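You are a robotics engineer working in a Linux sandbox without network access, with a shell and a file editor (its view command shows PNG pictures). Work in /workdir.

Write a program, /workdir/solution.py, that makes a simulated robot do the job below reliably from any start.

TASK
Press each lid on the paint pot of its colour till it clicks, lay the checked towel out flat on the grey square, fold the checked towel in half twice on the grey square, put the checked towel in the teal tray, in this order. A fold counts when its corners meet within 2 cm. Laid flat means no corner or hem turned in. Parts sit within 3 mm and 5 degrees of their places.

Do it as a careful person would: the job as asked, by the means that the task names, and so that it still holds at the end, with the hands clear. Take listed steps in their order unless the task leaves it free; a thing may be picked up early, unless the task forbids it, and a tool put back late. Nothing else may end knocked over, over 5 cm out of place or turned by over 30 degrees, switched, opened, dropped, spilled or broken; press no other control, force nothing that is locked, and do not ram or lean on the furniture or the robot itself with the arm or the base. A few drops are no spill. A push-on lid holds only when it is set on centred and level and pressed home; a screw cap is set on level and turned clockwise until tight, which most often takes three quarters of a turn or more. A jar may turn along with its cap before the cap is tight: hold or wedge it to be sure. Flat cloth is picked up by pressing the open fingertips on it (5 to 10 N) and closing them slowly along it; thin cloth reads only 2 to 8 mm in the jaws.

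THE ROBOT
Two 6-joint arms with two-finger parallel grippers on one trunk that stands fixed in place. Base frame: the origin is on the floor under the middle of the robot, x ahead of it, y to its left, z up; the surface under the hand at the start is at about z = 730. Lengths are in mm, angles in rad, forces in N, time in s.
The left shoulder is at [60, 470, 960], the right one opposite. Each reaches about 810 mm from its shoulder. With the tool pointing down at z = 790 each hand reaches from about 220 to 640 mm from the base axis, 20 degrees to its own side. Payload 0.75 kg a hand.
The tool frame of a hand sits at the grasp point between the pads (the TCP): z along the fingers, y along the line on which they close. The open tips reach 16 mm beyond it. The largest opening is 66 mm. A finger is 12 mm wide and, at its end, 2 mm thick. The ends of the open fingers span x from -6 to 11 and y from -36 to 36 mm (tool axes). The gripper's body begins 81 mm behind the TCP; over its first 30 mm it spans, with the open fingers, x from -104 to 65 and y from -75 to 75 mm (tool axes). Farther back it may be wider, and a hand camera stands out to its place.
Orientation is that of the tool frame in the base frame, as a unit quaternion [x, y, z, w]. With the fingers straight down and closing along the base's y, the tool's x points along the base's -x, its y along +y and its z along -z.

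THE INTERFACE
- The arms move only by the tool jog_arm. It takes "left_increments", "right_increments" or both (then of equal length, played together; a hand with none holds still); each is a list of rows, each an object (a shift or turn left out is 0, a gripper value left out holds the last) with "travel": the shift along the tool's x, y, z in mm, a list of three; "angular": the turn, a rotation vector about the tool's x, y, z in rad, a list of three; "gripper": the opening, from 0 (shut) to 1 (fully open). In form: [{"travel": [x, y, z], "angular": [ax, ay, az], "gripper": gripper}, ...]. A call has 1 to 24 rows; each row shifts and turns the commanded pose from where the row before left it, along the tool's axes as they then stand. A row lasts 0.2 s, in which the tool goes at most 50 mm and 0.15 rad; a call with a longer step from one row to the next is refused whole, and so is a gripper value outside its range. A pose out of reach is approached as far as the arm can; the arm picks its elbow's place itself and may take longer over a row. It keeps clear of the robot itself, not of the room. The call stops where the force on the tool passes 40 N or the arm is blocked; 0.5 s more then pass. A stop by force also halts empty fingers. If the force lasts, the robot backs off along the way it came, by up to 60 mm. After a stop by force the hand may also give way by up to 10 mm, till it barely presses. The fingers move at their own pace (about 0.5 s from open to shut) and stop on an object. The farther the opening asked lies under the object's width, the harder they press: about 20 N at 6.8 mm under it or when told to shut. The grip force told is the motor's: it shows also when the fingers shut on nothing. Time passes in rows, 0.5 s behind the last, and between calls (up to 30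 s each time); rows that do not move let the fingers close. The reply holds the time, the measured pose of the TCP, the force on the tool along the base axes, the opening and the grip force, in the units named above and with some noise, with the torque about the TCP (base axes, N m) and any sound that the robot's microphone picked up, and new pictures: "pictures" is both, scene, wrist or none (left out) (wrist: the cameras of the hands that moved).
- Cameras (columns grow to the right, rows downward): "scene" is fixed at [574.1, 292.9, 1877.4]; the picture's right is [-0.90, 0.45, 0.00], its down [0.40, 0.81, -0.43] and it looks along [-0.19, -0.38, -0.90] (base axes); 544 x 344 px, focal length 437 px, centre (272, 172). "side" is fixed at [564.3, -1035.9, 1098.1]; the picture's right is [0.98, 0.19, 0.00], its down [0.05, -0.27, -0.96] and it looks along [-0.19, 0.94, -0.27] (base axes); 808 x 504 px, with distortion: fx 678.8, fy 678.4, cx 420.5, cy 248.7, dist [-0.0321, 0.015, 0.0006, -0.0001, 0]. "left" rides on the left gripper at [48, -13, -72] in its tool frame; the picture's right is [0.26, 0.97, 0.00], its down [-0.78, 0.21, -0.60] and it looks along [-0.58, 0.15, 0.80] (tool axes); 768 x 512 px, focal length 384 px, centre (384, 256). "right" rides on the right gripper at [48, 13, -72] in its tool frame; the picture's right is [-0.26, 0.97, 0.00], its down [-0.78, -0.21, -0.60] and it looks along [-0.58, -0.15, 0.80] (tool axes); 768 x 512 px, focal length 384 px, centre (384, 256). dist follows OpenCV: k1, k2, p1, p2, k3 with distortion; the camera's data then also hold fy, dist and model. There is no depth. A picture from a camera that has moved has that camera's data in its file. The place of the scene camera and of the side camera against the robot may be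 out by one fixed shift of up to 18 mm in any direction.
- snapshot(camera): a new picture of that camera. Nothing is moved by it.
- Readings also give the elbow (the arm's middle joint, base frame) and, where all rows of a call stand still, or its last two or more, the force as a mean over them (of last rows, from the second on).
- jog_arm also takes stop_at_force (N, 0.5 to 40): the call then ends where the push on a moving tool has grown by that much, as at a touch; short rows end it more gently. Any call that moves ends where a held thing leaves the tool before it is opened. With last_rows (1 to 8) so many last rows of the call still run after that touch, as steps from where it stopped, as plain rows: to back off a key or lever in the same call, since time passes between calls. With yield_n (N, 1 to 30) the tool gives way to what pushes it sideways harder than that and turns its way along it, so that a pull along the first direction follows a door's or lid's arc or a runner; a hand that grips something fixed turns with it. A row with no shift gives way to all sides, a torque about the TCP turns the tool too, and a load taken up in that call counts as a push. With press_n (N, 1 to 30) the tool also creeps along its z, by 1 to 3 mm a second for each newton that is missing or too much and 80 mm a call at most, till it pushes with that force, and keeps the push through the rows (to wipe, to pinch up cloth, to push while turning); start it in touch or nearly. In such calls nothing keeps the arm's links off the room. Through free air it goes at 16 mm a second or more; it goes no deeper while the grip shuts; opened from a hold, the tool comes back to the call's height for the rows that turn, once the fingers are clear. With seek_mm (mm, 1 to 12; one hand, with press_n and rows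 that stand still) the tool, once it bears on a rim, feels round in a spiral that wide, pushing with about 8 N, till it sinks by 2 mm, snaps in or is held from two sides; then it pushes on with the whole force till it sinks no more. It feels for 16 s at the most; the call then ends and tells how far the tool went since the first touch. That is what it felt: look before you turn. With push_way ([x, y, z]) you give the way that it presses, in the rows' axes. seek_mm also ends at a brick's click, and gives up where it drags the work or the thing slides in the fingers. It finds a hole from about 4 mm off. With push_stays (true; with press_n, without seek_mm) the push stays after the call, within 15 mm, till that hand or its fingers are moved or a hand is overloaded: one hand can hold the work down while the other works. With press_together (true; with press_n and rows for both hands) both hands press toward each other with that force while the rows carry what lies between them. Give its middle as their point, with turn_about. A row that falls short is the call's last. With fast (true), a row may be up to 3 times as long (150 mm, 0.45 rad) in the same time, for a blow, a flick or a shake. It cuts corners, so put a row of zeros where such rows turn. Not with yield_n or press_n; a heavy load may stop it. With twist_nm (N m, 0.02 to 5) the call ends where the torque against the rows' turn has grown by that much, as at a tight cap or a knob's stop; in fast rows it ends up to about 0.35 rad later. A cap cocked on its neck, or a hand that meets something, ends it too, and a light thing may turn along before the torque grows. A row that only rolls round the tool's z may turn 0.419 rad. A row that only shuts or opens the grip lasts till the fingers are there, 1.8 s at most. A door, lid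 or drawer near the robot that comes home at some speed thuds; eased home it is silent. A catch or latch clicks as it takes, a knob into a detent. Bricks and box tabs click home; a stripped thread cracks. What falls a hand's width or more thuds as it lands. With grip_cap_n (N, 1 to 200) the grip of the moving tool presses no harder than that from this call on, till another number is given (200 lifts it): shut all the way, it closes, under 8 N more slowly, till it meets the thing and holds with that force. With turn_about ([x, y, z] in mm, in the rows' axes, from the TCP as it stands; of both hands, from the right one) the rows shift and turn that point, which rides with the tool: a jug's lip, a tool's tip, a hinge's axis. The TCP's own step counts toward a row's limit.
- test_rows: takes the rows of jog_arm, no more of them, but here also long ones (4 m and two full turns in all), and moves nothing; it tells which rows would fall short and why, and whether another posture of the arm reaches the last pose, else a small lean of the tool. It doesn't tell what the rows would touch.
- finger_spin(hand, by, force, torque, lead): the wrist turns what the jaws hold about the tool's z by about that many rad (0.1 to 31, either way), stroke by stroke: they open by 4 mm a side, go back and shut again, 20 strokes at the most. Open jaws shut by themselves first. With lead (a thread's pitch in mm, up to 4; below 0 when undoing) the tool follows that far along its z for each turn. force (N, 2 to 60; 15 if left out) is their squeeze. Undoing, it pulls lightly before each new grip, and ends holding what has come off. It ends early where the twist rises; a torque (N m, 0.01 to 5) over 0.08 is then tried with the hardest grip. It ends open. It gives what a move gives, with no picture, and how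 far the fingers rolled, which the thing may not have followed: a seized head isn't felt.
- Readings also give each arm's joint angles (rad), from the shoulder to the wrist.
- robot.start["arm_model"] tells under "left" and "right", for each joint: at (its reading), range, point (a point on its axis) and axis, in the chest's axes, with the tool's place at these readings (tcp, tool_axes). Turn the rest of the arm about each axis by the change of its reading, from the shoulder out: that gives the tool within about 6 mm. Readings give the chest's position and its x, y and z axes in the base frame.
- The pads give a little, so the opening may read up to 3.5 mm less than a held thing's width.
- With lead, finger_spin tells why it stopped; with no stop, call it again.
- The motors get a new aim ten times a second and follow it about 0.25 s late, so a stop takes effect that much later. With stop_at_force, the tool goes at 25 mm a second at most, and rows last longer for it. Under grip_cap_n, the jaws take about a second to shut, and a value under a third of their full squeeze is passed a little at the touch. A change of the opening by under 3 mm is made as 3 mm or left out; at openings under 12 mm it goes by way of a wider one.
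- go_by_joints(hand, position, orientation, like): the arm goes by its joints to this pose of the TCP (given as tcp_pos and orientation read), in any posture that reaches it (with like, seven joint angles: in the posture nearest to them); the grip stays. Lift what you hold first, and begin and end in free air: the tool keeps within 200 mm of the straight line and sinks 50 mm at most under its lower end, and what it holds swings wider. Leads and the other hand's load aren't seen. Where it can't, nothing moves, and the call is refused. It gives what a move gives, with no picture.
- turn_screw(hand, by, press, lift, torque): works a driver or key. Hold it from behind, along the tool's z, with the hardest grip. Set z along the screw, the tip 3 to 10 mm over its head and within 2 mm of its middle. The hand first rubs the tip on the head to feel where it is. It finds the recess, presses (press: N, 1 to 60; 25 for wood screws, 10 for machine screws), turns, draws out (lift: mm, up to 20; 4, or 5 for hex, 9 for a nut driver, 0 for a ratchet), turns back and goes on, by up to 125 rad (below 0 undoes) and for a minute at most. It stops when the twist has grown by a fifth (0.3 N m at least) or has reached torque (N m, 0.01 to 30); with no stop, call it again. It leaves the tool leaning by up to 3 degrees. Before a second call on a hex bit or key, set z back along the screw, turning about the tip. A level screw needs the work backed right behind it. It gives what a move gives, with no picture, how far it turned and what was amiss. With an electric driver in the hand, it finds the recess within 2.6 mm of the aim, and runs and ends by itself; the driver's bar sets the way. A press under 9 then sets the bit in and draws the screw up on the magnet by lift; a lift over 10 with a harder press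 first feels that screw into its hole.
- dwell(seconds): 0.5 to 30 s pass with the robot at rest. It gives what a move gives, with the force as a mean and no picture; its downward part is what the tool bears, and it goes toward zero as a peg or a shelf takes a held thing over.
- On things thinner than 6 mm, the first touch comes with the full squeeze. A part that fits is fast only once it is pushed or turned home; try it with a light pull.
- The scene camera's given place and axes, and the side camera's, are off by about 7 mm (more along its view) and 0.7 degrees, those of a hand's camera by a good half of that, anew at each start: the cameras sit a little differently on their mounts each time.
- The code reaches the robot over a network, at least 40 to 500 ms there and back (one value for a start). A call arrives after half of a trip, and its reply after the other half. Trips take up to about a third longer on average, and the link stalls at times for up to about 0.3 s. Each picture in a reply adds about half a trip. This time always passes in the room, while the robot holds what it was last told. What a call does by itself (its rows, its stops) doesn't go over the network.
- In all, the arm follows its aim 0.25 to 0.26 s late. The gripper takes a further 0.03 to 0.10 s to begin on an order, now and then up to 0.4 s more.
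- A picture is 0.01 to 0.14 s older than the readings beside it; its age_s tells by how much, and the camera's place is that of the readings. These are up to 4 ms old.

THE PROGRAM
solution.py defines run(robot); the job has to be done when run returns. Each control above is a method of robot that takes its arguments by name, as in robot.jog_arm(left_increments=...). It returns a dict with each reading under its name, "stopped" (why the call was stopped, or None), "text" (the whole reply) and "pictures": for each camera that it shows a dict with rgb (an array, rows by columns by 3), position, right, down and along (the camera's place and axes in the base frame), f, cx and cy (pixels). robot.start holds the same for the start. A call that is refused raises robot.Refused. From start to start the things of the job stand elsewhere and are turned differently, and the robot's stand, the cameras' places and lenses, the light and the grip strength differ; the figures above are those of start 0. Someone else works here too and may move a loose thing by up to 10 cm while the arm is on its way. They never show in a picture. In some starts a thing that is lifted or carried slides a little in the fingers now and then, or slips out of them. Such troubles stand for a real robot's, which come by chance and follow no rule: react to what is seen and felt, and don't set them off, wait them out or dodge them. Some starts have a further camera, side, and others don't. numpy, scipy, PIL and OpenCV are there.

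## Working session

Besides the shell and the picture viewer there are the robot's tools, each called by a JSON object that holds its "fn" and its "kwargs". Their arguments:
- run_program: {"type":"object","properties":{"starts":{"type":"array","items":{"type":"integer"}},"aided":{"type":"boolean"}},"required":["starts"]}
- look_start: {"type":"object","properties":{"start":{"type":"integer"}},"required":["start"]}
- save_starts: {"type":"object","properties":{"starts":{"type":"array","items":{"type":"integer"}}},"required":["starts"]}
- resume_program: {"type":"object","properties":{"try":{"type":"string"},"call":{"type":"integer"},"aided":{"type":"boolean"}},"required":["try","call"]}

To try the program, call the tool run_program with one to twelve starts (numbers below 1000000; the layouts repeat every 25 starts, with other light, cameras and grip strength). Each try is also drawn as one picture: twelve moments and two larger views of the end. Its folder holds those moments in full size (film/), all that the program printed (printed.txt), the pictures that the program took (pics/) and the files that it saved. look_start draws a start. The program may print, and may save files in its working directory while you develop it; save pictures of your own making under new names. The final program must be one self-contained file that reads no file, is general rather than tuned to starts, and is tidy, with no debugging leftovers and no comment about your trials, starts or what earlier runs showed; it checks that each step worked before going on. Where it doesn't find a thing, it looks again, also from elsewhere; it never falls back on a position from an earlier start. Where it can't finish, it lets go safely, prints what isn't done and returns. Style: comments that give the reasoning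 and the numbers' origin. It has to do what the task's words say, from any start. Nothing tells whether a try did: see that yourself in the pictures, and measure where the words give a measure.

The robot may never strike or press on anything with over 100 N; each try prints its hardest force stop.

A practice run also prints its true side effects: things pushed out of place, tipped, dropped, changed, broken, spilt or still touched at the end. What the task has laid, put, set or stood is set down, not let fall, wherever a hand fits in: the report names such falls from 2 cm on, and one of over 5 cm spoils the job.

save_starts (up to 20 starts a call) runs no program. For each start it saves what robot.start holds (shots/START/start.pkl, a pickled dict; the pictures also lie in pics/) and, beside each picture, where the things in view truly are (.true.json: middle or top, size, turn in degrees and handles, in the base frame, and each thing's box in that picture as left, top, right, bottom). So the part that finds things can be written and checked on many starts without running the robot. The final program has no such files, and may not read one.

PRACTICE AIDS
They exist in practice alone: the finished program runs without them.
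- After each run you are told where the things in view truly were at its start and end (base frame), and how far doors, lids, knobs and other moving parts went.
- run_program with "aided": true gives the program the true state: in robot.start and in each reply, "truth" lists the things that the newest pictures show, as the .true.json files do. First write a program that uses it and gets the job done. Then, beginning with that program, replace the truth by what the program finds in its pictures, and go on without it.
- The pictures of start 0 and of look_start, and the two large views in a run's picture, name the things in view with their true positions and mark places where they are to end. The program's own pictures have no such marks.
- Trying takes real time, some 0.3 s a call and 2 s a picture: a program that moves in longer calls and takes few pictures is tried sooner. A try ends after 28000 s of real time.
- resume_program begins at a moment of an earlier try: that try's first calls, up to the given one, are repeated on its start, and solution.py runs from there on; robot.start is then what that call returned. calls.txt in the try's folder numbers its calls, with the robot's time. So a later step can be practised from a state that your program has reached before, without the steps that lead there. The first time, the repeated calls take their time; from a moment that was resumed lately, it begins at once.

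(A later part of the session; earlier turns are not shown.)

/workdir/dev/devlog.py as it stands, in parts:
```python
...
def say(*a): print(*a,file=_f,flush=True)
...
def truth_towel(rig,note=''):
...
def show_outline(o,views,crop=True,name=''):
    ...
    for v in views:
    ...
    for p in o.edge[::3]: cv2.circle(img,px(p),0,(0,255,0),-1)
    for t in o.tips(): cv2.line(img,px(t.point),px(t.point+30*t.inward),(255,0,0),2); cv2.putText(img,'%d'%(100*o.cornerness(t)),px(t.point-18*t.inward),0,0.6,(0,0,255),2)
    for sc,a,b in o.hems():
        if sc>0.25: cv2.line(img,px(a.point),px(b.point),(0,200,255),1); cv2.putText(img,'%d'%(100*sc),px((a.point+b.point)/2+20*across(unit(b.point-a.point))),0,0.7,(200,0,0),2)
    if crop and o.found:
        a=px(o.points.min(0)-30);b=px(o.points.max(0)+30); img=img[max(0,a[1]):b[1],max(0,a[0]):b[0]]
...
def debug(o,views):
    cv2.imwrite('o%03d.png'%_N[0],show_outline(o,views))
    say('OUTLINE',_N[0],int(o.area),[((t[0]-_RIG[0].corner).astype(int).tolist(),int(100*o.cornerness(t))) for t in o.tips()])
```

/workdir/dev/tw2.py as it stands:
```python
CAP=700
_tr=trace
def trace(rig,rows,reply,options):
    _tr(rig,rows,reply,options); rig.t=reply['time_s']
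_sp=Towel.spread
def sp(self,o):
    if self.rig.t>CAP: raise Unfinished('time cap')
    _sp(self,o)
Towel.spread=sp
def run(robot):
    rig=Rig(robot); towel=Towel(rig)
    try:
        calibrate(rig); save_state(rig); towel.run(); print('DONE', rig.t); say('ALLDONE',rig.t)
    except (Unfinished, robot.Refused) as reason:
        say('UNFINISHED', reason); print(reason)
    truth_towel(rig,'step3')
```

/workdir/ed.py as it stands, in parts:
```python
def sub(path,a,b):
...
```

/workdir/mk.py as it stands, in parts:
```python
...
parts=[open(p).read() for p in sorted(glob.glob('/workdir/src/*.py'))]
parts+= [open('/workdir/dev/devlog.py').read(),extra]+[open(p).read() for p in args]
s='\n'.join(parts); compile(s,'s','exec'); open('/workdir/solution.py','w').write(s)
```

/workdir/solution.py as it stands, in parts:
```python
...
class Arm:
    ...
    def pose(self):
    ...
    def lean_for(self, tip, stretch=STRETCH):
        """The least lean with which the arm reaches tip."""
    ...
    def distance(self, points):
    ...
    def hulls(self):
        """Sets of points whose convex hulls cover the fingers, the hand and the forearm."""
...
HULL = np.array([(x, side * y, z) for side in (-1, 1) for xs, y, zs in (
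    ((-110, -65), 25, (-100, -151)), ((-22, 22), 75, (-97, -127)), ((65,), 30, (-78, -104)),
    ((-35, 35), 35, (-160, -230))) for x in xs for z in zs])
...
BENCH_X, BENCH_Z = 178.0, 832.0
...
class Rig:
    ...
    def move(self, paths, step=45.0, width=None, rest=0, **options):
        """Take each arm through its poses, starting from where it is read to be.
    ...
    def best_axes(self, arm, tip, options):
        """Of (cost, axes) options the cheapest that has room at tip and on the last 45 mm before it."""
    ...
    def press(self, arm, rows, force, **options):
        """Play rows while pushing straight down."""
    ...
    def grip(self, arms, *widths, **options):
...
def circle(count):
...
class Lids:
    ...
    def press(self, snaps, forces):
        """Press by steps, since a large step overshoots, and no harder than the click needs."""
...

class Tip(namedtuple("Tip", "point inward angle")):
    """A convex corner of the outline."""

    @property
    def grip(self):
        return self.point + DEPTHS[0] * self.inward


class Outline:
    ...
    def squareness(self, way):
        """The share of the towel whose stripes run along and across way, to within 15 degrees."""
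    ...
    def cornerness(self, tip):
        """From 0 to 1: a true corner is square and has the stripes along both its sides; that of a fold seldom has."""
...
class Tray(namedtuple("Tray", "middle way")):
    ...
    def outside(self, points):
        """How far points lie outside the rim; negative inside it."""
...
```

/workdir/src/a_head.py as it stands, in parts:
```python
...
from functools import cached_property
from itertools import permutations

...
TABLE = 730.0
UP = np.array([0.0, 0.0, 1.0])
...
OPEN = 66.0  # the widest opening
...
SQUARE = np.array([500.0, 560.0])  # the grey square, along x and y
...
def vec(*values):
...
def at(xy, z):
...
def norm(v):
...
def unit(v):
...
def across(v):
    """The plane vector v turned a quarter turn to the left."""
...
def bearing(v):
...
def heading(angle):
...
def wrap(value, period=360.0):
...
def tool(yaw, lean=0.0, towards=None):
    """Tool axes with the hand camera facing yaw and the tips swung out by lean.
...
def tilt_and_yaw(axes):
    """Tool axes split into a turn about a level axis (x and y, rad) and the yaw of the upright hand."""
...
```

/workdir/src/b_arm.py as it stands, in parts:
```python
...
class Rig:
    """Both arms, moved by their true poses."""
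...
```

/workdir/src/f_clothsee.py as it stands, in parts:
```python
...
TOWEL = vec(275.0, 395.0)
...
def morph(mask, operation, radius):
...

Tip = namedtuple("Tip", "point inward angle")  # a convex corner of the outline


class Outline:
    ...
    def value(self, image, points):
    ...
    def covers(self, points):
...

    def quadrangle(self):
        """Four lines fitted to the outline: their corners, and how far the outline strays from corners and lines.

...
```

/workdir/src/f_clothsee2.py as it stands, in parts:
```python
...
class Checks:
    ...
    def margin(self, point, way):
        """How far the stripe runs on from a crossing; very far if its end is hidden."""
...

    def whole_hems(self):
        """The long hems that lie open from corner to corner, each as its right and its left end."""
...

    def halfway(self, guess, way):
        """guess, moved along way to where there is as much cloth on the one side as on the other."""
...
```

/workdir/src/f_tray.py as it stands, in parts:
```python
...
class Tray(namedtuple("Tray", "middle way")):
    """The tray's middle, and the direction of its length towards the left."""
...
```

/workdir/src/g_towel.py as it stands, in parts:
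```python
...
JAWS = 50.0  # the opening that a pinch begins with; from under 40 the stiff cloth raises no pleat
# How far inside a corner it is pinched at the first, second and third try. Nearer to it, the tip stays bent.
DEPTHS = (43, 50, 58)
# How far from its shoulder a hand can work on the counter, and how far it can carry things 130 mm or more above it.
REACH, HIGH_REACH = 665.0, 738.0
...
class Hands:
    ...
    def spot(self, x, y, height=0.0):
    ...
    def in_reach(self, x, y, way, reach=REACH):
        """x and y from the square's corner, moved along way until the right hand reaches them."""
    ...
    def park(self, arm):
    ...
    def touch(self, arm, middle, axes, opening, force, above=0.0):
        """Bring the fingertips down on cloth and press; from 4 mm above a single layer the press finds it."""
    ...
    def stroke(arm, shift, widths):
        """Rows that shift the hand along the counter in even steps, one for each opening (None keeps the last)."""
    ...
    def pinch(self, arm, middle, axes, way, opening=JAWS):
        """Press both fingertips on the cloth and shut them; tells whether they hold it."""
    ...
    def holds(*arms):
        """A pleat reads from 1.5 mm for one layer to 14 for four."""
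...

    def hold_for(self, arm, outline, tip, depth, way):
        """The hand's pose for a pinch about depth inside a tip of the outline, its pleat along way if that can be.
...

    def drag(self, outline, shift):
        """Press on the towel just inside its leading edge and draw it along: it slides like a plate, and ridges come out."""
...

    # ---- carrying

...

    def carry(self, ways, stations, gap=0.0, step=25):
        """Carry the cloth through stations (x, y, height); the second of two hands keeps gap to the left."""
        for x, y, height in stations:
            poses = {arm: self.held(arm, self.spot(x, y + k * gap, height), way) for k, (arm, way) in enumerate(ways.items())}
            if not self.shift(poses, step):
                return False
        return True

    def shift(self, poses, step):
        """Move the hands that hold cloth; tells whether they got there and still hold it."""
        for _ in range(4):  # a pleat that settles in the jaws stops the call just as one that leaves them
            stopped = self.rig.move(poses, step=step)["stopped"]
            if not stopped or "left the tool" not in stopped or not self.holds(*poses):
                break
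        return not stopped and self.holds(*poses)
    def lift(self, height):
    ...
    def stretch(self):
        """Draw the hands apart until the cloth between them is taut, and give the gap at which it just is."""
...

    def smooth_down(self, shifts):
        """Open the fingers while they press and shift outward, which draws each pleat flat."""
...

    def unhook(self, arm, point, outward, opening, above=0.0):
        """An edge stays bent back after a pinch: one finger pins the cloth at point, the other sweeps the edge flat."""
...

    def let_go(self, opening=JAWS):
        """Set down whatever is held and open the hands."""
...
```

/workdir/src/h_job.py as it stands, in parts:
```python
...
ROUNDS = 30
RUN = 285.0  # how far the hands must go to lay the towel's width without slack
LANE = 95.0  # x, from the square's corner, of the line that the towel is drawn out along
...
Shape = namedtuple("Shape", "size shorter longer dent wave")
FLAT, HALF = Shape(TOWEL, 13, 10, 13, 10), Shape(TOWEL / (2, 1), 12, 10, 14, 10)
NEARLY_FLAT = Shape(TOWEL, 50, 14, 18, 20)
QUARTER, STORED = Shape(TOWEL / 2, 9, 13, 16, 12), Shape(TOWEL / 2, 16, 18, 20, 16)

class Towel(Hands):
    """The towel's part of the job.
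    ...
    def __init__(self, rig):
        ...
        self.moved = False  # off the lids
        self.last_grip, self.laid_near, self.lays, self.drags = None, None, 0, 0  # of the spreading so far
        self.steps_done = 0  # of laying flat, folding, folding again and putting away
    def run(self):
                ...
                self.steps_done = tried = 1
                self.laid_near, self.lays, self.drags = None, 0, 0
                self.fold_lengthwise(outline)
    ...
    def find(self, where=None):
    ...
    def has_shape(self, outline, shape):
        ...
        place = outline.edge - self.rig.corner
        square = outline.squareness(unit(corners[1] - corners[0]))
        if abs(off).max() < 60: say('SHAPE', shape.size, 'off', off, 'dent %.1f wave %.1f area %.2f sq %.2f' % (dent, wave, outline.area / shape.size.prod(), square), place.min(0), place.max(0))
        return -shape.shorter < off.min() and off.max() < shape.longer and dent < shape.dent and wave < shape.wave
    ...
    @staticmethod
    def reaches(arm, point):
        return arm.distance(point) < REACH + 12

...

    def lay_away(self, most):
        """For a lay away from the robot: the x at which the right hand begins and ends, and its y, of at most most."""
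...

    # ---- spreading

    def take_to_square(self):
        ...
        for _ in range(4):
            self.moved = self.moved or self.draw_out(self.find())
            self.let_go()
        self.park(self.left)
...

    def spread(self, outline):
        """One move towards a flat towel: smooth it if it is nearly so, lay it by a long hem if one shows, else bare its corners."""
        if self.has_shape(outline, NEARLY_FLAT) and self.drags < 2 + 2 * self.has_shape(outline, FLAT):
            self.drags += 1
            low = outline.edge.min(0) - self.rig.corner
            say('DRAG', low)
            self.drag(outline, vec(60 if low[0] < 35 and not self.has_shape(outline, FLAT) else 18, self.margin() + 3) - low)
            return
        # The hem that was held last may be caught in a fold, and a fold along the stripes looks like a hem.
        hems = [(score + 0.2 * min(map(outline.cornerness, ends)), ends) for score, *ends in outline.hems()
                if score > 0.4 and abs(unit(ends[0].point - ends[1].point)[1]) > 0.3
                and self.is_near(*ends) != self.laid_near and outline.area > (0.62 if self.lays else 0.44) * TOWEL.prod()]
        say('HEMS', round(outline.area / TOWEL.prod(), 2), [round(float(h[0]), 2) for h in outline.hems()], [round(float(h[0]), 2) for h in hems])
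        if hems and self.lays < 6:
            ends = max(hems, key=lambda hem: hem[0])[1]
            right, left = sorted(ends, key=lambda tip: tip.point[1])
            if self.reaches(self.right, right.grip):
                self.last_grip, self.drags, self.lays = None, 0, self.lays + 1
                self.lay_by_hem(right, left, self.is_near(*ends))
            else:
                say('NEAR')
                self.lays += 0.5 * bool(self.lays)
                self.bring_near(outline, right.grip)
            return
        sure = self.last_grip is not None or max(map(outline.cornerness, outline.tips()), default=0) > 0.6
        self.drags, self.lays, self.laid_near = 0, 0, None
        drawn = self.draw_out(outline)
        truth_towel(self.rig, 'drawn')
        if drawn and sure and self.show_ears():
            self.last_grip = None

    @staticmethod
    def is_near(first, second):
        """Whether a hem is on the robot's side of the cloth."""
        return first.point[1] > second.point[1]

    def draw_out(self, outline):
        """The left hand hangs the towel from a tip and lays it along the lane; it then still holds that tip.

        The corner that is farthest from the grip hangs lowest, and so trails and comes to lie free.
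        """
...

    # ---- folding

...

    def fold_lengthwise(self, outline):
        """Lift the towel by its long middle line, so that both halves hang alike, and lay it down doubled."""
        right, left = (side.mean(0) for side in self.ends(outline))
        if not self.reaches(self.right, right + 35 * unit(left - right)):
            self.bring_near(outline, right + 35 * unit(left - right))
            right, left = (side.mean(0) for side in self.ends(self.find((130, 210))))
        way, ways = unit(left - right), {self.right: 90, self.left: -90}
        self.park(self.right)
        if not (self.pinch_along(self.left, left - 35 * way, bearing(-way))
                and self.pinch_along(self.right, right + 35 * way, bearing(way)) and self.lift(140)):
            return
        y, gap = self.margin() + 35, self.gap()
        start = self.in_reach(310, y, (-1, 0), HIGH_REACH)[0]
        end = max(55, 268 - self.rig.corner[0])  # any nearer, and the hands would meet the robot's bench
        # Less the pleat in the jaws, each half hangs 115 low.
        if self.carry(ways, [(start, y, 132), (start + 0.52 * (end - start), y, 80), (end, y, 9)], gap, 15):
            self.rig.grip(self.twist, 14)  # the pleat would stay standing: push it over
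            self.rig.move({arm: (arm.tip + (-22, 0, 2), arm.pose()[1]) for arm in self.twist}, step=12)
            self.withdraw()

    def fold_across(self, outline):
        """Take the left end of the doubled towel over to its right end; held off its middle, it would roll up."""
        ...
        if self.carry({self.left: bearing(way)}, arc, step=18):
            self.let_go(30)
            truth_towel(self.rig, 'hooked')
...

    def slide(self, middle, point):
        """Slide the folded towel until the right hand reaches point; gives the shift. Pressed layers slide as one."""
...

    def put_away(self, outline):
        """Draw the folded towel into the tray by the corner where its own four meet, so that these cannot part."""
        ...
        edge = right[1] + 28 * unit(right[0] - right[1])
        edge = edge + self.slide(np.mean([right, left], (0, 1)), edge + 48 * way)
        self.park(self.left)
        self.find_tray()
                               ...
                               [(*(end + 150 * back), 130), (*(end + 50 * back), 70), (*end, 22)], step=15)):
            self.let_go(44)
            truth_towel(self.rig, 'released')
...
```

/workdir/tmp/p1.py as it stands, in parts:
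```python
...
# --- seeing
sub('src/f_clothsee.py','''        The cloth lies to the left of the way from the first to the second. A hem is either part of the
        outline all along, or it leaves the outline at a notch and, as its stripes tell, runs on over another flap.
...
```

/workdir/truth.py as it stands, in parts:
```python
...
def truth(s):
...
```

View /workdir/tmp/m.png

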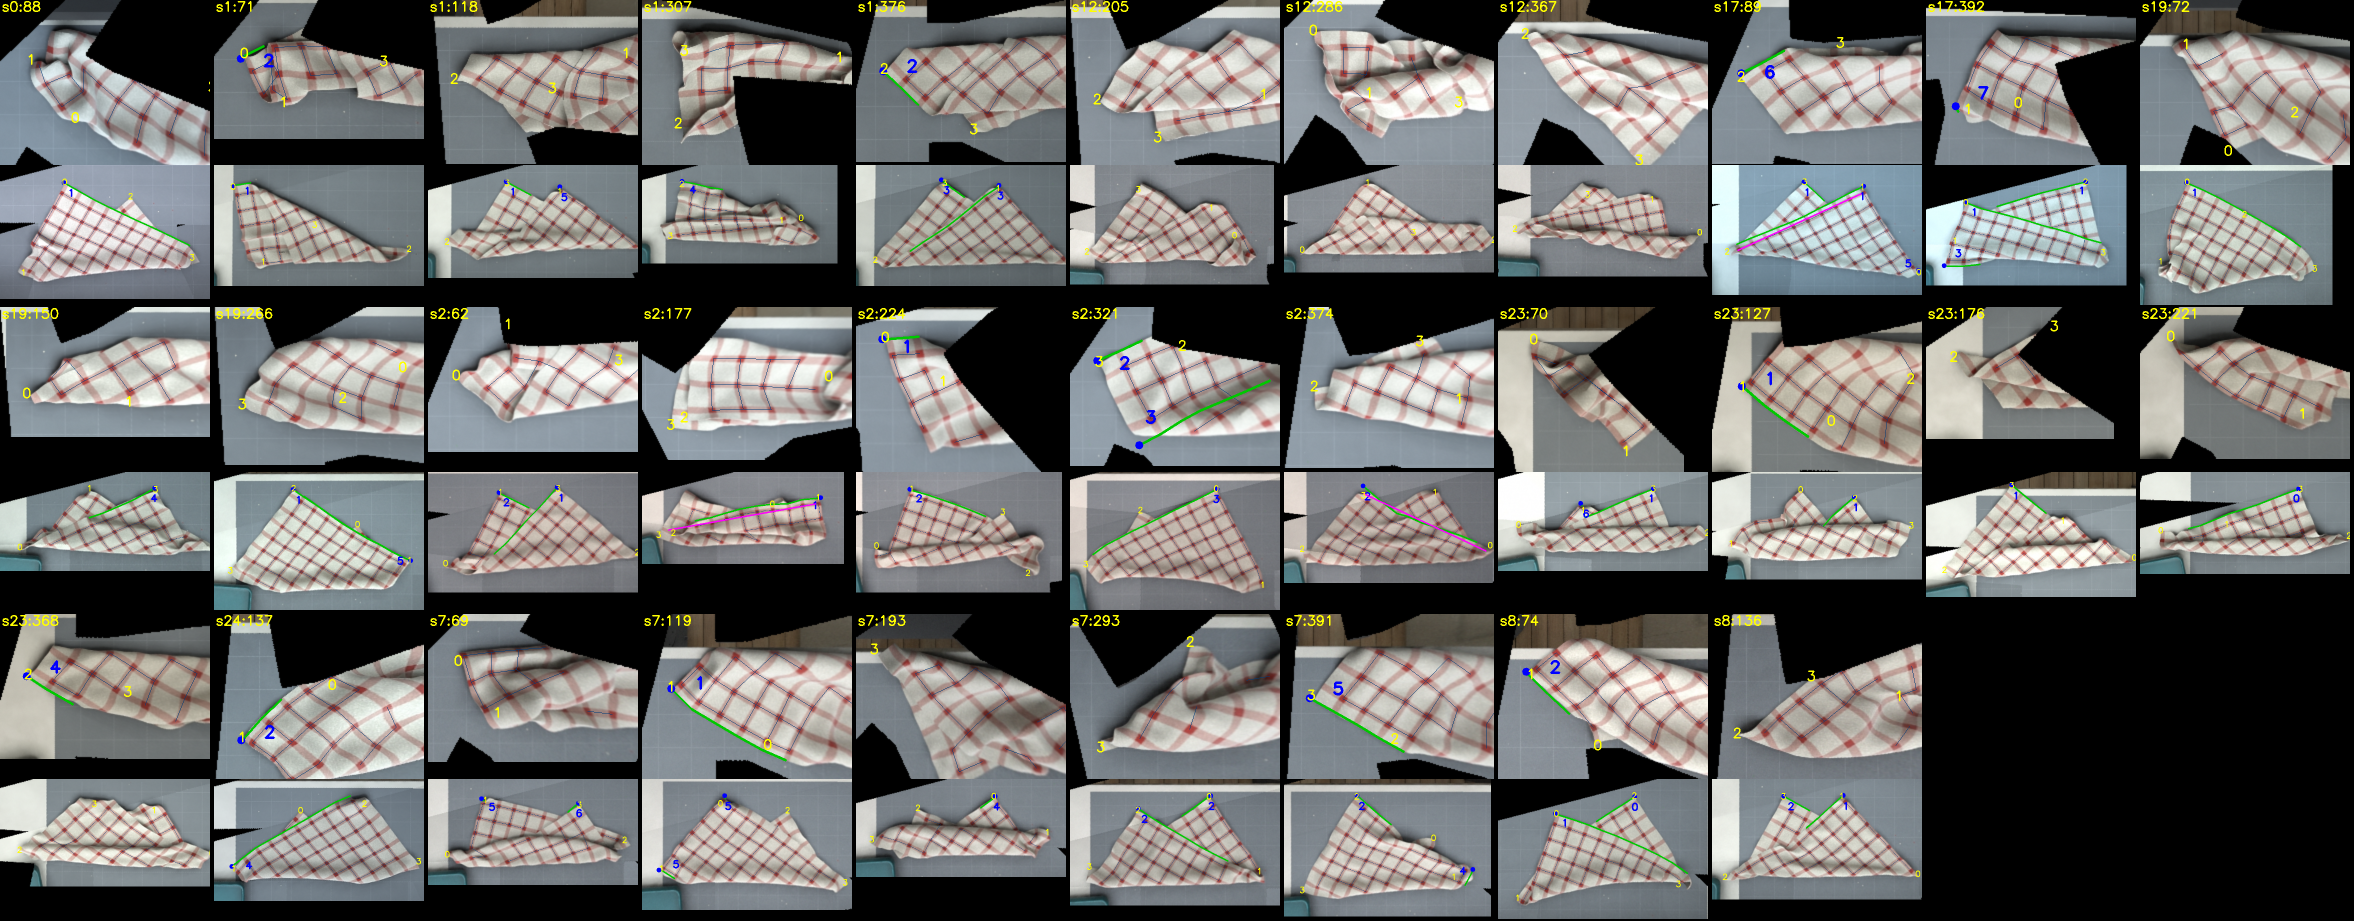

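```bash
cd /workdir && cat > tmp/edit1.py <<'E'
import sys; sys.path.insert(0,'/workdir')
from ed import sub
# ---- vision
sub('src/f_clothsee.py','''Tip = namedtuple("Tip", "point inward angle")  # a convex corner of the outline
''','''class Tip(namedtuple("Tip", "point inward angle")):
    """A convex corner of the outline, which may well be just a fold."""

    @property
    def error(self):
        """A rank below that of any corner that the stripes prove; the squarer, the better."""
        return 8 + abs(self.angle - 80) / 15
''')
sub('src/f_clothsee.py','''    def quadrangle(self):''','''    def handles(self):
        """The true corners, and the tips that are not among them."""
        corners = self.checks.corners
        return corners + [tip for tip in self.tips() if all(norm(tip.point - corner.point) > 25 for corner in corners)]

    def quadrangle(self):''')
sub('src/f_clothsee2.py','''    def whole_hems(self):''','''    def on_top(self, corner):
        """Whether a corner's long hem is seen to run on over other cloth."""
        return self.outline.covers(corner.hem - 14 * corner.side).any()

    def whole_hems(self):''')
# ---- hands
g=open('/workdir/src/g_towel.py').read()
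a=g.index('    def hold_for('); b=g.index('    def drag(')
g=g[:a]+'''    def hold_for(self, arm, outline, wish, way):
        """The hand's pose for a pinch near wish, its pleat along way if that can be. Both fingers have to find cloth."""
        inside = morph(outline.mask, cv2.MORPH_ERODE, 4)
        shifts = np.mgrid[-24:25:2, -24:25:2].reshape(2, -1).T
        other = (self.right if arm is self.left else self.left).hulls()[2]
        options, middles = [], {}
        for twist in (1 if arm is self.left else -1) * np.arange(-45, 121, 15):  # the wrist can keep these on the way
            yaw = way + twist
            feet = np.array([jaw * (JAWS / 2) * across(heading(yaw)) + end * heading(yaw)
                             for jaw in (-1, 1) for end in (-3, 3)])
            costs = np.linalg.norm(shifts, axis=1) + 50 * ~outline.value(inside, (wish + shifts)[:, None] + feet).all(1)
            for lean in range(-49, 50, 7):
                axes = tool(yaw, lean)
                apart = np.linalg.norm((at(wish, TABLE) + HULL @ axes.T)[:, None] - other, axis=2).min()
                middles[id(axes)] = wish + shifts[costs.argmin()]
                options.append((costs.min() + 25 * abs(np.sin(np.radians(twist))) + abs(twist) / 20 + abs(lean) / 3
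                                + 2 * max(0, 70 - apart), axes))
        axes = self.rig.best_axes(arm, at(wish, TABLE), options)
        return middles[id(axes)], axes

    def take(self, arm, tip, hem=None):
        """Look at a tip from nearby, for it may have been moved, and pinch it; deeper at each try.

        With the direction of a hem, the pleat runs along that and has to be of one layer.
        """
        for deeper in (0, 7, 14):
            towards = arm.bearing(tip.point)
            yaw = towards + np.clip(wrap(bearing(tip.inward) - towards), -120, 120)
            outline = self.outline(arm, tip.point + 20 * tip.inward, yaw, 260, 1)
            near = [other for other in outline.handles() if norm(other.point - tip.point) < 50]
            if not near:
                return False
            tip = min(near, key=lambda other: norm(other.point - tip.point) + 3 * other.error)
            if hem is None:  # any nearer to the tip, and that stays bent
                way, wish = bearing(tip.inward), tip.point + (43 + deeper) * tip.inward
            else:
                side = across(hem) * np.sign(across(hem) @ tip.inward)
                way, wish = bearing(hem), tip.point + (30 + deeper) * hem + (36 + deeper / 2) * side
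            middle, axes = self.hold_for(arm, outline, wish, way)
            say('TIP', tip.point - self.rig.corner, type(tip).__name__, int(way), 'hem' if hem is not None else '', 'shift', middle - wish)
            if self.pinch(arm, middle, axes, way):
                if hem is None or arm.width < 3.8 or deeper:
                    return True
                self.let_go(arm)
        return False

'''+g[b:]
g=g.replace('''# How far inside a corner it is pinched at the first, second and third try. Nearer to it, the tip stays bent.
DEPTHS = (43, 50, 58)
''','')
a=g.index('    def drag('); b=g.index('    # ---- carrying')
g=g[:a]+'''    # ---- sliding

    def slide(self, arm, point, shift, opening, above=0.0):
        """Press the open fingertips on the cloth and draw it along; pressed layers slide as one. Gives how far it went."""
        options = [(abs(lean) + abs(aside) / 3, tool(bearing(shift) + half + aside, lean))
                   for lean in range(-45, 46, 3) for half in (0, 180) for aside in (-30, 0, 30)]
        self.touch(arm, point, self.rig.best_axes(arm, at(point + shift, TABLE), options), opening, 6, above)
        start, shift = arm.tip, shift + 6 * unit(shift)  # the soft arm stays that much behind
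        self.rig.press(arm, self.stroke(arm, shift, [None] * int(2 + norm(shift) / 12)) + [{}], 6)
        shift = (arm.tip - start)[:2]
        self.withdraw(arm)
        return shift

    def drag(self, outline, shift):
        """Draw the towel along from just inside its leading edge: it slides like a plate."""
        way = unit(shift)
        ray = outline.points.mean(0) + np.outer(np.arange(0, 300, 3), way)
        feet = ray[:, None] + np.outer((-1, 1), OPEN / 2 * across(way))
        good = outline.value(morph(outline.mask, cv2.MORPH_ERODE, 20), feet).all(1)
        good &= self.tray.outside(np.hstack([feet, feet + shift])).min(1) > 25
        good &= (ray + shift)[:, 0] > BENCH_X + 50
        self.park(self.right)
        self.slide(self.left, ray[np.flatnonzero(good).max(initial=0)], shift, OPEN, 2)

'''+g[b:]
a=g.index('    def carry('); b=g.index('    def shift(')
g=g[:a]+'''    def carry(self, ways, stations, gap=0.0, step=25):
        """Carry the cloth through stations (x, y, height).

        ways gives the cloth's bearing from each hand; a second hand keeps gap from the first, that way.
        """
        offset = gap * heading(next(iter(ways.values())))
        for *place, height in stations:
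            poses = {arm: self.held(arm, self.spot(*(place + k * offset), height), way)
                     for k, (arm, way) in enumerate(ways.items())}
            if not self.shift(poses, step):
                return False
        return True

'''+g[b:]
a=g.index('    def smooth_down('); b=g.index('    def unhook(')
g=g[:a]+'''    def smooth_down(self, shifts, farther=0.0):
        """Open the fingers while they press and shift outward, which draws each pleat flat; then draw on farther."""
        for arm, shift in shifts.items():
            self.rig.press(arm, [{}] * 4, 7)
            rows = self.stroke(arm, shift, [*np.linspace(0, JAWS, 5)[1:], None])
            if farther:
                rows += self.stroke(arm, farther * unit(shift), [None] * 4)
            self.rig.press(arm, rows + [{}], 7, push_stays=True, grip_cap_n=200)
        self.withdraw(*shifts)

'''+g[b:]
a=g.index('    def let_go(')
g=g[:a]+'''    def let_go(self, *arms, opening=JAWS):
        """Set down what these hands hold, or all hands, and open them."""
        arms = arms or list(self.twist)
        for arm in arms:
            if self.holds(arm) and arm.tip[2] > TABLE + 50:
                way = tilt_and_yaw(arm.pose()[1])[1] - self.twist[arm]
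                self.rig.move({arm: self.held(arm, at(arm.tip, TABLE + 35), way)}, step=25, stop_at_force=20)
        if arms:
            self.rig.grip(arms, opening)
            self.withdraw(*arms)

    def withdraw(self, *arms):
        self.rig.move({arm: (arm.tip + 70 * UP, arm.pose()[1]) for arm in arms}, step=20)
        for arm in arms:
            self.twist.pop(arm, None)
'''
open('/workdir/src/g_towel.py','w').write(g)

h=open('/workdir/src/h_job.py').read()
a=h.index('    def lay_away('); b=h.index('    # ---- spreading')
h=h[:a]+'''    def plan_lay(self, away, gap):
        """For a lay away from the robot or towards it: the right hand's start and end, and the left's bearing from it.

        Where the tray or the right arm's reach leave no room for the whole run, a slanting lay may have it.
        """
        corner, best = self.rig.corner, (np.inf,)
        ends = corner + np.mgrid[0:401:8, -100:201:8].reshape(2, -1).T
        for line, run in product(range(65, 116, 5), range(RUN, RUN - 121, -20)):
            side = heading(line)
            way = across(side) * (-1 if away else 1)
            lefts, starts = ends + gap * side, ends - run * way
            towel = ends[:, None] + [a * side + b * way for a in (-30, gap + 30) for b in (36, -239)]
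            right_hem = ends[:, None] - 30 * side - np.outer(np.arange(-36, run - 20, 20), way)
            faults = (self.right.distance(ends) - REACH, self.left.distance(lefts) - REACH,
                      self.right.distance(starts) - HIGH_REACH,
                      265 - np.minimum(ends, lefts)[:, 0],  # any nearer, and the hands would meet the robot's bench
                      max(200, corner[0] - 35) - np.minimum(starts, starts + gap * side)[:, 0],  # the cloth hangs clear of it
                      # The hand leans near the tray, so that the roots of its fingers have to clear the rim too.
                      42 - self.tray.outside(ends), 35 - self.tray.outside(ends - (20, 30)),
                      8 - self.tray.outside(right_hem).min(1))
            off_square = np.maximum(corner + 10 - towel, 0).max(1).sum(1)
            costs = (10 * np.maximum(faults, 0).sum(0) + RUN - run + 1.5 * abs(line - 90) + 0.3 * off_square
                     + 0.1 * self.right.distance(towel[:, :2]).max(1))
            k = costs.argmin()
            if costs[k] < best[0]:
                best = costs[k], starts[k] - corner, ends[k] - corner, line
        return best[1:]

'''+h[b:]
a=h.index('    def spread('); b=h.index('    # ---- folding')
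h=h[:a]+'''    def spread(self, outline):
        """One move towards a flat towel: pull it straight if it is nearly so, lay it by a hem if one shows, else bare one."""
        hems = [(right, left) for right, left in outline.checks.whole_hems() if unit(left.point - right.point)[1] > 0.3]
        say('HEMS', round(outline.area / TOWEL.prod(), 2), len(hems), 'pulls', self.pulls, 'lays', self.lays)
        if self.has_shape(outline, FLAT):
            say('DRAG')
            self.drag(outline, self.rig.corner + (15, self.margin()) - outline.edge.min(0))
        elif len(hems) == 2 and outline.area > 0.78 * TOWEL.prod() and self.pulls < 4:
            self.pulls += 1
            self.pull_straight(*hems)
        elif hems and self.lays < 4:
            # The hem that was held last may be caught in a fold.
            right, left = min(hems, key=lambda hem: self.is_near(*hem) == self.laid_near)
            way = unit(left.point - right.point)
            if not self.reaches(self.right, right):
                say('NEAR')
                self.lays += 0.5
                self.bring_near(outline, right.point + 45 * right.inward)
                return
            self.last_grip, self.pulls, self.lays = None, 0, self.lays + 1
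            self.park(self.right)
            if self.take(self.left, left, -way) and self.take(self.right, right, way):
                self.lay_by_hem(self.is_near(right, left))
        else:
            self.pulls, self.lays = 0, 0
            if self.draw_out(outline) and self.show_ears() and self.take_ear():
                self.lay_by_hem(True)

    @staticmethod
    def is_near(right, left):
        """Whether a hem is on the robot's side of the cloth."""
        return (right.inward + left.inward) @ across(left.point - right.point) < 0

    def draw_out(self, outline):
        """The left hand hangs the towel from a tip and lays it along the lane; it then still holds that tip.

        The corner that is farthest from the grip hangs lowest, and so trails and comes to lie free.
        Tells whether the tip is likely to be a corner itself: one that the stripes prove, or one that trailed.
        """
        def merit(tip):
            far = 0.0 if last_grip is None else norm(tip.point - last_grip) / 300
            return (far - tip.error / 10 - self.left.lean_for(at(tip.point, TABLE)) / 60
                    - (self.tray.outside(tip.point) < 30))

        last_grip, self.last_grip = self.last_grip, None
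        tips = sorted(outline.handles(), key=merit)
        near = [tip for tip in tips if self.reaches(self.left, tip)]
        if not near:
            self.park(self.left)
            tips = [tip for tip in tips if self.reaches(self.right, tip)]
            if tips and self.take(self.right, tips[-1]) and self.lift(150):
                self.carry({self.right: -90}, [(LANE, -100, 250), (*self.in_reach(LANE, 100, (0, -1)), 30)])
            return False
        self.park(self.right)
        if not (self.take(self.left, near[-1]) and self.lift(160)):
            return False
        first = -150 - self.rig.corner[1]  # as far to the right as the arm reaches up there
        last = min(505, self.in_reach(LANE, 300, (0, -1))[1] + 335)
        way = {self.left: -90}
        # Hung from a corner the towel is up to 430 long, from elsewhere down to 300.
        if not (self.carry(way, [(LANE, first + 100, 455), (LANE, first, 435)], step=35)
                and self.carry(way, [(LANE, first + 400, 285), (LANE, last - 15, 110), (LANE, last, 25)])):
            return False
        self.last_grip, self.moved = self.left.tip[:2], True
        truth_towel(self.rig, 'drawn')
        return last_grip is not None or isinstance(near[-1], Corner)

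    def show_ears(self):
        """The right hand takes the trailing corner too, and the towel is laid folded along the line between the two.

        If that is a diagonal, the other two corners then stick out towards the robot. The right hand holds on.
        """
        held = self.left.tip[:2]
        outline = self.outline(self.right, self.spot(LANE, held[1] - self.rig.corner[1] - 370), 70, 380, 1)
        tips = [tip for tip in outline.handles() if self.reaches(self.right, tip) and norm(tip.point - held) > 250]
        if not tips or not self.take(self.right, max(tips, key=lambda tip: norm(tip.point - held) - 4 * tip.error)):
            return False
        self.last_grip = None
        if not self.carry({self.right: 90, self.left: -90}, [(LANE, 75, 265)], self.gap() - 15):
            return False
        gap = self.stretch() - 10
        start, end, line = self.plan_lay(True, gap)
        say('EARS', start, end, line)
        # The two flaps hang up to 230 low.
        if not self.carry({self.right: line, self.left: line + 180},
                          [(*start, 245), (*(0.65 * start + 0.35 * end), 180), (*end, 9)], gap, 20):
            return False
        self.smooth_down({self.left: 15 * heading(line)})
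        return True

    def take_ear(self):
        """The left hand takes the ear that shares a long hem with the corner in the right hand.

        If the other ear's flap lies across that hem it would be left hanging over it: so it is folded back first.
        """
        held, line = self.right.tip[:2], unit((self.left.tip - self.right.tip)[:2])
        for first in (True, False):
            outline = self.outline(self.left, held + 190 * line + 100 * across(line), most=1)
            truth_towel(self.rig, 'ears')
            checks = outline.checks
            ears = [tip for tip in outline.handles() if (tip.point - held) @ across(line) > 50]
            # From the grip, the far end of the long hem lies 360 mm off and that of the short one 245; less with creases.
            longs = [tip for tip in ears if (norm(tip.point - held) > 250 and unit(held - tip.point) @ tip.along > 0.8
                                             if isinstance(tip, Corner) else 300 < norm(tip.point - held) < 390)]
            shorts = [tip for tip in ears if isinstance(tip, Corner) and unit(held - tip.point) @ tip.side > 0.8]
            long = min(longs, key=lambda tip: tip.error, default=None)
            say('EAR', first, [(int(norm(t.point - held)), type(t).__name__, isinstance(t, Corner) and bool(checks.on_top(t))) for t in longs], [(int(norm(t.point - held)), bool(checks.on_top(t))) for t in shorts])
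            free = isinstance(long, Corner) and checks.on_top(long)
            if first and shorts and not free and (long is None or checks.on_top(shorts[0])):
                if not self.take(self.left, shorts[0]):
                    return False
                here, there = self.left.tip[:2] - self.rig.corner, held + 205 * line - 50 * across(line) - self.rig.corner
                self.carry({self.left: bearing(shorts[0].inward)},
                           [(*(0.8 * here + 0.2 * there), 70), (*(0.4 * here + 0.6 * there), 90), (*there, 35)])
                self.let_go(self.left)
            elif long is not None:
                way = unit(held - long.point)
                self.twist[self.right] += wrap(bearing(line) - bearing(-way))
                return self.take(self.left, long, long.along if isinstance(long, Corner) else way)
            else:
                break
        return False

    def lay_by_hem(self, near):
        """Hang the towel from both ends of a long hem and lay it out, with the same face up as the hem has now.

        The pleats run along the hem; slanting ones would leave ridges across the towel. Beyond them a strip
        hangs down, which the drag would tuck under: so the hands stay above it, and come down backwards.
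        """
        self.laid_near = near
        if not (self.lift(120) and self.carry({self.right: 90, self.left: -90}, [(140, 75, 300)], min(self.gap() - 10, 290))):
            return
        gap = self.stretch()
        truth_towel(self.rig, 'hem')
        start, end, line = self.plan_lay(not near, gap)
        ways, way = {self.right: line, self.left: line + 180}, unit(end - start)
        back, farther = VARIANT()
        end = end - (JAWS / 2 + farther) * way
        say('LAY', near, start, end, line, 'back', back, 'farther', farther)
        # The other hem hangs 220 low under the hands, and a little lower between them.
        if (self.carry(ways, [(*start, 245), (*(start + 75 * way), 205), (*(end + back * way), 34)], gap, 20)
                and self.carry(ways, [(*end, 7)], gap, 10)):
            truth_towel(self.rig, 'laid')
            self.smooth_down({self.left: JAWS / 2 * way + 2 * heading(line),
                              self.right: JAWS / 2 * way - 2 * heading(line)}, farther)

    def pull_straight(self, first, second):
        """The right hand pins the shorter diagonal and the left draws its other end out, till no slack is left in it."""
        (pin, end), (other, _) = sorted(((first[0], second[1]), (second[0], first[1])),
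                                        key=lambda ends: norm(ends[1].point - ends[0].point))
        way, slack = unit(end.point - pin.point), norm(TOWEL) - norm(end.point - pin.point)
        # Both press close to their corners, so as to be outside any fold.
        point = self.rig.corner + self.in_reach(*(pin.point + 32 * pin.inward - self.rig.corner),
                                                unit(other.point - pin.point))
        say('PULL', point - self.rig.corner, end.point - self.rig.corner, 'slack', slack, 'other', norm(TOWEL) - norm(other.point - _.point))
        options = [(abs(lean) + abs(yaw) / 10, tool(self.right.bearing(point) + yaw, lean))
                   for lean in range(-48, 49, 4) for yaw in range(-150, 151, 30)]
        self.touch(self.right, point, self.rig.best_axes(self.right, at(point, TABLE), options), 14, 9, 2)
        self.rig.press(self.right, [{}], 9, push_stays=True)
        self.slide(self.left, end.point + 32 * end.inward, (max(slack, 0) + 6) * way, 14, 2)
        self.withdraw(self.right)

'''+h[b:]
h=h.replace('''        return arm.distance(point) < REACH + 12''','''        return arm.distance(tip.point + 45 * tip.inward) < REACH + 12''').replace('def reaches(arm, point)','def reaches(arm, tip)')
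h=h.replace('''self.last_grip, self.laid_near, self.lays, self.drags = None, None, 0, 0''','''self.last_grip, self.laid_near, self.lays, self.pulls = None, None, 0, 0''').replace('self.laid_near, self.lays, self.drags = None, 0, 0','self.laid_near, self.lays, self.pulls = None, 0, 0')
h=h.replace('''        square = outline.squareness(unit(corners[1] - corners[0]))\n''','').replace(" sq %.2f' % (dent, wave, outline.area / shape.size.prod(), square)","' % (dent, wave, outline.area / shape.size.prod())")
h=h.replace('''RUN = 285.0  # how far the hands must go to lay the towel's width without slack''','''RUN = 320  # how far the hands must go to lay the towel's width and draw the slack out''')
h=h.replace('''FLAT, HALF = Shape(TOWEL, 13, 10, 13, 10), Shape(TOWEL / (2, 1), 12, 10, 14, 10)
NEARLY_FLAT = Shape(TOWEL, 50, 14, 18, 20)
''','''FLAT, HALF = Shape(TOWEL, 13, 10, 16, 15), Shape(TOWEL / (2, 1), 12, 14, 16, 15)
''')
h=h.replace('''            self.moved = self.moved or self.draw_out(self.find())
            self.let_go()''','''            if not self.moved:
                self.draw_out(self.find())
                self.let_go()''')
a=h.index('    def fold_lengthwise('); b=h.index('        y, gap = self.margin() + 35')
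h=h[:a]+'''    def fold_lengthwise(self, outline):
        """Lift the towel by its long middle line, so that both halves hang alike, and lay it down doubled."""
        def middles():
            right, left = (side.mean(0) for side in self.ends(outline))
            way = unit(left - right)
            say('HALFWAY', [(outline.checks.halfway(p, across(way)) - p) @ across(way) for p in (right + 35 * way, left - 35 * way)])
            return [outline.checks.halfway(point, across(way)) - 3.5 * across(way)
                    for point in (right + 35 * way, left - 35 * way)]

        right, left = middles()
        if self.right.distance(right) > REACH + 12:
            self.bring_near(outline, right)
            outline = self.find((130, 210))
            right, left = middles()
        ways = {self.right: 90, self.left: -90}
        self.park(self.right)
        if not (self.pinch_along(self.left, left, bearing(right - left))
                and self.pinch_along(self.right, right, bearing(left - right)) and self.lift(140)):
            return
        truth_towel(self.rig, 'hanging')
'''+h[b:]
h=h.replace('''for arm in self.twist}, step=12)
            self.withdraw()''','''for arm in self.twist}, step=12)
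            self.withdraw(*ways)''')
h=h.replace('self.let_go(30)','self.let_go(opening=30)').replace('self.let_go(44)','self.let_go(opening=44)')
a=h.index('    def slide('); b=h.index('    def put_away(')
h=h[:a]+h[b:]
h=h.replace('''        edge = edge + self.slide(np.mean([right, left], (0, 1)), edge + 48 * way)
''','''        place = edge + 48 * way - self.rig.corner
        shift = self.in_reach(*place, (-0.3, -0.95), 622) - place  # for this pinch the right hand must be nearly upright
        if shift.any():
            edge = edge + self.slide(self.left, np.mean([right, left], (0, 1)), shift, OPEN, 4)
''')
open('/workdir/src/h_job.py','w').write(h)
sub('src/a_head.py','from itertools import permutations','from itertools import permutations, product')
d=open('/workdir/dev/devlog.py').read()
a=d.index("    for t in o.tips(): cv2.line"); b=d.index("    if crop and o.found")
d=d[:a]+'''    for t in o.tips(): cv2.line(img,px(t.point),px(t.point+30*t.inward),(255,100,0),2)
    if o.found:
        for c in o.checks.corners:
            cv2.polylines(img,[np.array([px(p) for p in [c.point,*c.hem]])],False,(0,200,0),3); cv2.circle(img,px(c.point),7,(255,0,0),-1); cv2.putText(img,'%.0f'%c.error,px(c.point+35*c.inward),0,0.9,(255,0,0),2)
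        for a,b in o.checks.whole_hems(): cv2.line(img,px(a.point+20*a.inward),px(b.point+20*b.inward),(255,0,255),2)
'''+d[b:]
d=d.replace("int(100*o.cornerness(t))) for t in o.tips()])","int(t.error)) for t in (o.handles() if o.found else [])])")
d+='''
_RNG=np.random.default_rng(int(time.time()*1e3)%2**31)
def VARIANT(): return [(10,30),(20,30)][_RNG.integers(2)]
'''
open('/workdir/dev/devlog.py','w').write(d)
E
python3 tmp/edit1.py && python3 mk.py dev/tw2.py && python3 -m pyflakes solution.py 2>/dev/null | head; grep -n "withdraw()\|\.grip\b\|cornerness\|lay_away" src/*.py | grep -v rig.grip; cat truth.py; cat dev/show.py | head -20
```

```text
import json,glob,pickle,sys
def truth(s):
    T={}
    for f in glob.glob(f'shots/{s}/pics/*.true.json'):
        for t in json.load(open(f))['things']: T[t['name']]=t
    return T
if __name__=='__main__':
  for s in range(28):
    T=truth(s); d=pickle.load(open(f'shots/{s}/start.pkl','rb'))
    I=lambda v:[int(x) for x in v]
    print(s,len(d['pictures']),I(d['left_tcp_pos']),I(d['right_tcp_pos']),I(d['chest position']),I(d['pictures']['scene']['position']),d['pictures']['scene']['f'],[n for n in T if 'lid' not in n and n not in('grey square','teal tray','four-pot paint set','checked towel','towel tray')])
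    g=T['grey square'];t=T['towel tray'];p=T.get('four-pot paint set')
    print('   sq',I(g['top']),I(g['size']),g['yaw'],'tray',I(t['top']),I(t['size']),t['yaw'],'set',I(p['centre']),I(p['size']),p['yaw'],[(n[:1],I(t['centre'])) for n,t in T.items() if 'lid' in n], set((t['size'][0],t['tilt']) for n,t in T.items() if 'lid' in n))
def show_outline(o,views,crop=True,name=''):
    img=np.zeros(o.mask.shape+(3,),np.float32); best=np.zeros(o.mask.shape)
    for v in views:
        seen=v.sample(v.free,o.cells)>0.99; q=seen/np.linalg.norm(o.cells-v.position,axis=2)
        m=q>best; img[m]=v.sample(v.rgb,o.cells)[m]; best=np.maximum(best,q)
    img=cv2.resize(img[...,::-1].astype(np.uint8),None,fx=2,fy=2)
    px=lambda p:tuple(((np.asarray(p)[:2]-o.low)/CELL*2+0.5)[::-1].astype(int).tolist())
    for p in o.edge[::3]: cv2.circle(img,px(p),0,(0,255,0),-1)
    for t in o.tips(): cv2.line(img,px(t.point),px(t.point+30*t.inward),(255,0,0),2); cv2.putText(img,'%d'%(100*o.cornerness(t)),px(t.point-18*t.inward),0,0.6,(0,0,255),2)
    for sc,a,b in o.hems():
        if sc>0.25: cv2.line(img,px(a.point),px(b.point),(0,200,255),1); cv2.putText(img,'%d'%(100*sc),px((a.point+b.point)/2+20*across(unit(b.point-a.point))),0,0.7,(200,0,0),2)
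    if crop and o.found:
        a=px(o.points.min(0)-30);b=px(o.points.max(0)+30); img=img[max(0,a[1]):b[1],max(0,a[0]):b[0]]
    img=img.copy(); cv2.putText(img,name,(3,18),0,0.7,(0,255,255),2)
    return img
```

```bash
cd /workdir && cat > tmp/plan.py <<'E'
import sys; sys.path.insert(0,'/workdir')
from lib import *
import time
class R: pass
for s in range(25):
    r=R(); r.start=start(s); rig=Rig(r); T=truth(s); g=T['grey square']; t=T['towel tray']
    rig.corner=vec(*g['top'][:2])-SQUARE/2; tw=Towel(rig)
    yaw=t['yaw']+(90 if t['size'][1]>t['size'][0] else 0); tw.tray=Tray(vec(*t['top'][:2]),heading(yaw%180))
    t0=time.time(); out=[]
    for away,gap in ((True,410),(True,335),(False,335)):
        a,b,l=tw.plan_lay(away,gap); out.append('%s->%s L%d run%d'%(a.astype(int),b.astype(int),l,norm(a-b)))
    print(s,rig.corner.astype(int),'m',tw.margin(),' | '.join(out),'%.1fs'%(time.time()-t0))
E
python3 tmp/plan.py
```

```text
0 [180 -85] m 22 [24 44]->[344  44] L90 run320 | [24 44]->[344  44] L90 run320 | [408  43]->[88 44] L90 run320 0.6s
1 [230 -85] m 22 [-24  44]->[296  44] L90 run320 | [-24  44]->[296  44] L90 run320 | [368  43]->[48 44] L90 run320 0.6s
2 [230 -85] m 26 [-24  68]->[296  68] L90 run320 | [-24  68]->[296  68] L90 run320 | [368  51]->[48 52] L90 run320 0.6s
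3 [230  15] m 22 [-24  20]->[256  20] L90 run280 | [-24  20]->[256  20] L90 run280 | [360  27]->[40 28] L90 run320 0.6s
4 [230 -85] m 22 [-24  44]->[296  44] L90 run320 | [-24  44]->[296  44] L90 run320 | [368  43]->[48 44] L90 run320 0.6s
5 [230 -85] m 22 [-24  44]->[296  44] L90 run320 | [-24  44]->[296  44] L90 run320 | [368  43]->[48 44] L90 run320 0.5s
6 [230 -85] m 22 [-24  44]->[296  44] L90 run320 | [-24  44]->[296  44] L90 run320 | [368  43]->[48 44] L90 run320 0.6s
7 [230 -85] m 70 [-26 251]->[264 116] L65 run320 | [-26 251]->[264 116] L65 run320 | [368  91]->[48 92] L90 run320 0.6s
8 [280 -35] m 22 [-34  46]->[264  20] L85 run300 | [-34  46]->[264  20] L85 run300 | [344  35]->[24 36] L90 run320 0.6s
9 [230 -85] m 22 [-24  44]->[296  44] L90 run320 | [-24  44]->[296  44] L90 run320 | [368  43]->[48 44] L90 run320 0.6s
10 [280 -35] m 22 [-28  12]->[272  12] L90 run300 | [-28  12]->[272  12] L90 run300 | [344  35]->[24 36] L90 run320 0.6s
11 [230 -85] m 22 [-24  68]->[296  68] L90 run320 | [-24  68]->[296  68] L90 run320 | [368  43]->[48 44] L90 run320 0.6s
12 [230  15] m 42 [-29 162]->[224  44] L65 run280 | [-29 162]->[224  44] L65 run280 | [329  54]->[ 40 132] L75 run300 0.6s
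13 [230  15] m 22 [-30  52]->[248  28] L85 run280 | [-30  52]->[248  28] L85 run280 | [360  27]->[40 28] L90 run320 0.6s
14 [230 -85] m 34 [-24  84]->[296  84] L90 run320 | [-24  84]->[296  84] L90 run320 | [368  59]->[48 60] L90 run320 0.6s
15 [230 -35] m 22 [-24  36]->[296  36] L90 run320 | [-24  36]->[296  36] L90 run320 | [368  43]->[48 44] L90 run320 0.6s
16 [230 -85] m 22 [-24  44]->[296  44] L90 run320 | [-24  44]->[296  44] L90 run320 | [368  43]->[48 44] L90 run320 0.6s
17 [280 -35] m 22 [-32  -3]->[288  -4] L90 run320 | [-32  -3]->[288  -4] L90 run320 | [344  35]->[24 36] L90 run320 0.5s
18 [230 -85] m 22 [-24  44]->[296  44] L90 run320 | [-24  44]->[296  44] L90 run320 | [368  43]->[48 44] L90 run320 0.6s
19 [230  15] m 58 [-23  64]->[216  44] L85 run240 | [-23  64]->[216  44] L85 run240 | [300  83]->[40 84] L90 run260 0.6s
20 [230 -85] m 54 [-28 100]->[272 100] L90 run300 | [-28 100]->[272 100] L90 run300 | [368  75]->[48 76] L90 run320 0.6s
21 [280 -35] m 22 [-34  46]->[264  20] L85 run300 | [-34  46]->[264  20] L85 run300 | [344  35]->[24 36] L90 run320 0.6s
22 [230 -35] m 54 [-28  92]->[232  92] L90 run260 | [-28  92]->[232  92] L90 run260 | [358  80]->[ 40 108] L85 run319 0.6s
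23 [280  65] m 22 [-32 -19]->[168 -20] L90 run200 | [-32 -19]->[168 -20] L90 run200 | [259  21]->[ 0 44] L85 run260 0.6s
24 [230 -35] m 42 [-28  92]->[232  92] L90 run260 | [-28  92]->[232  92] L90 run260 | [368  67]->[48 68] L90 run320 0.6s
```

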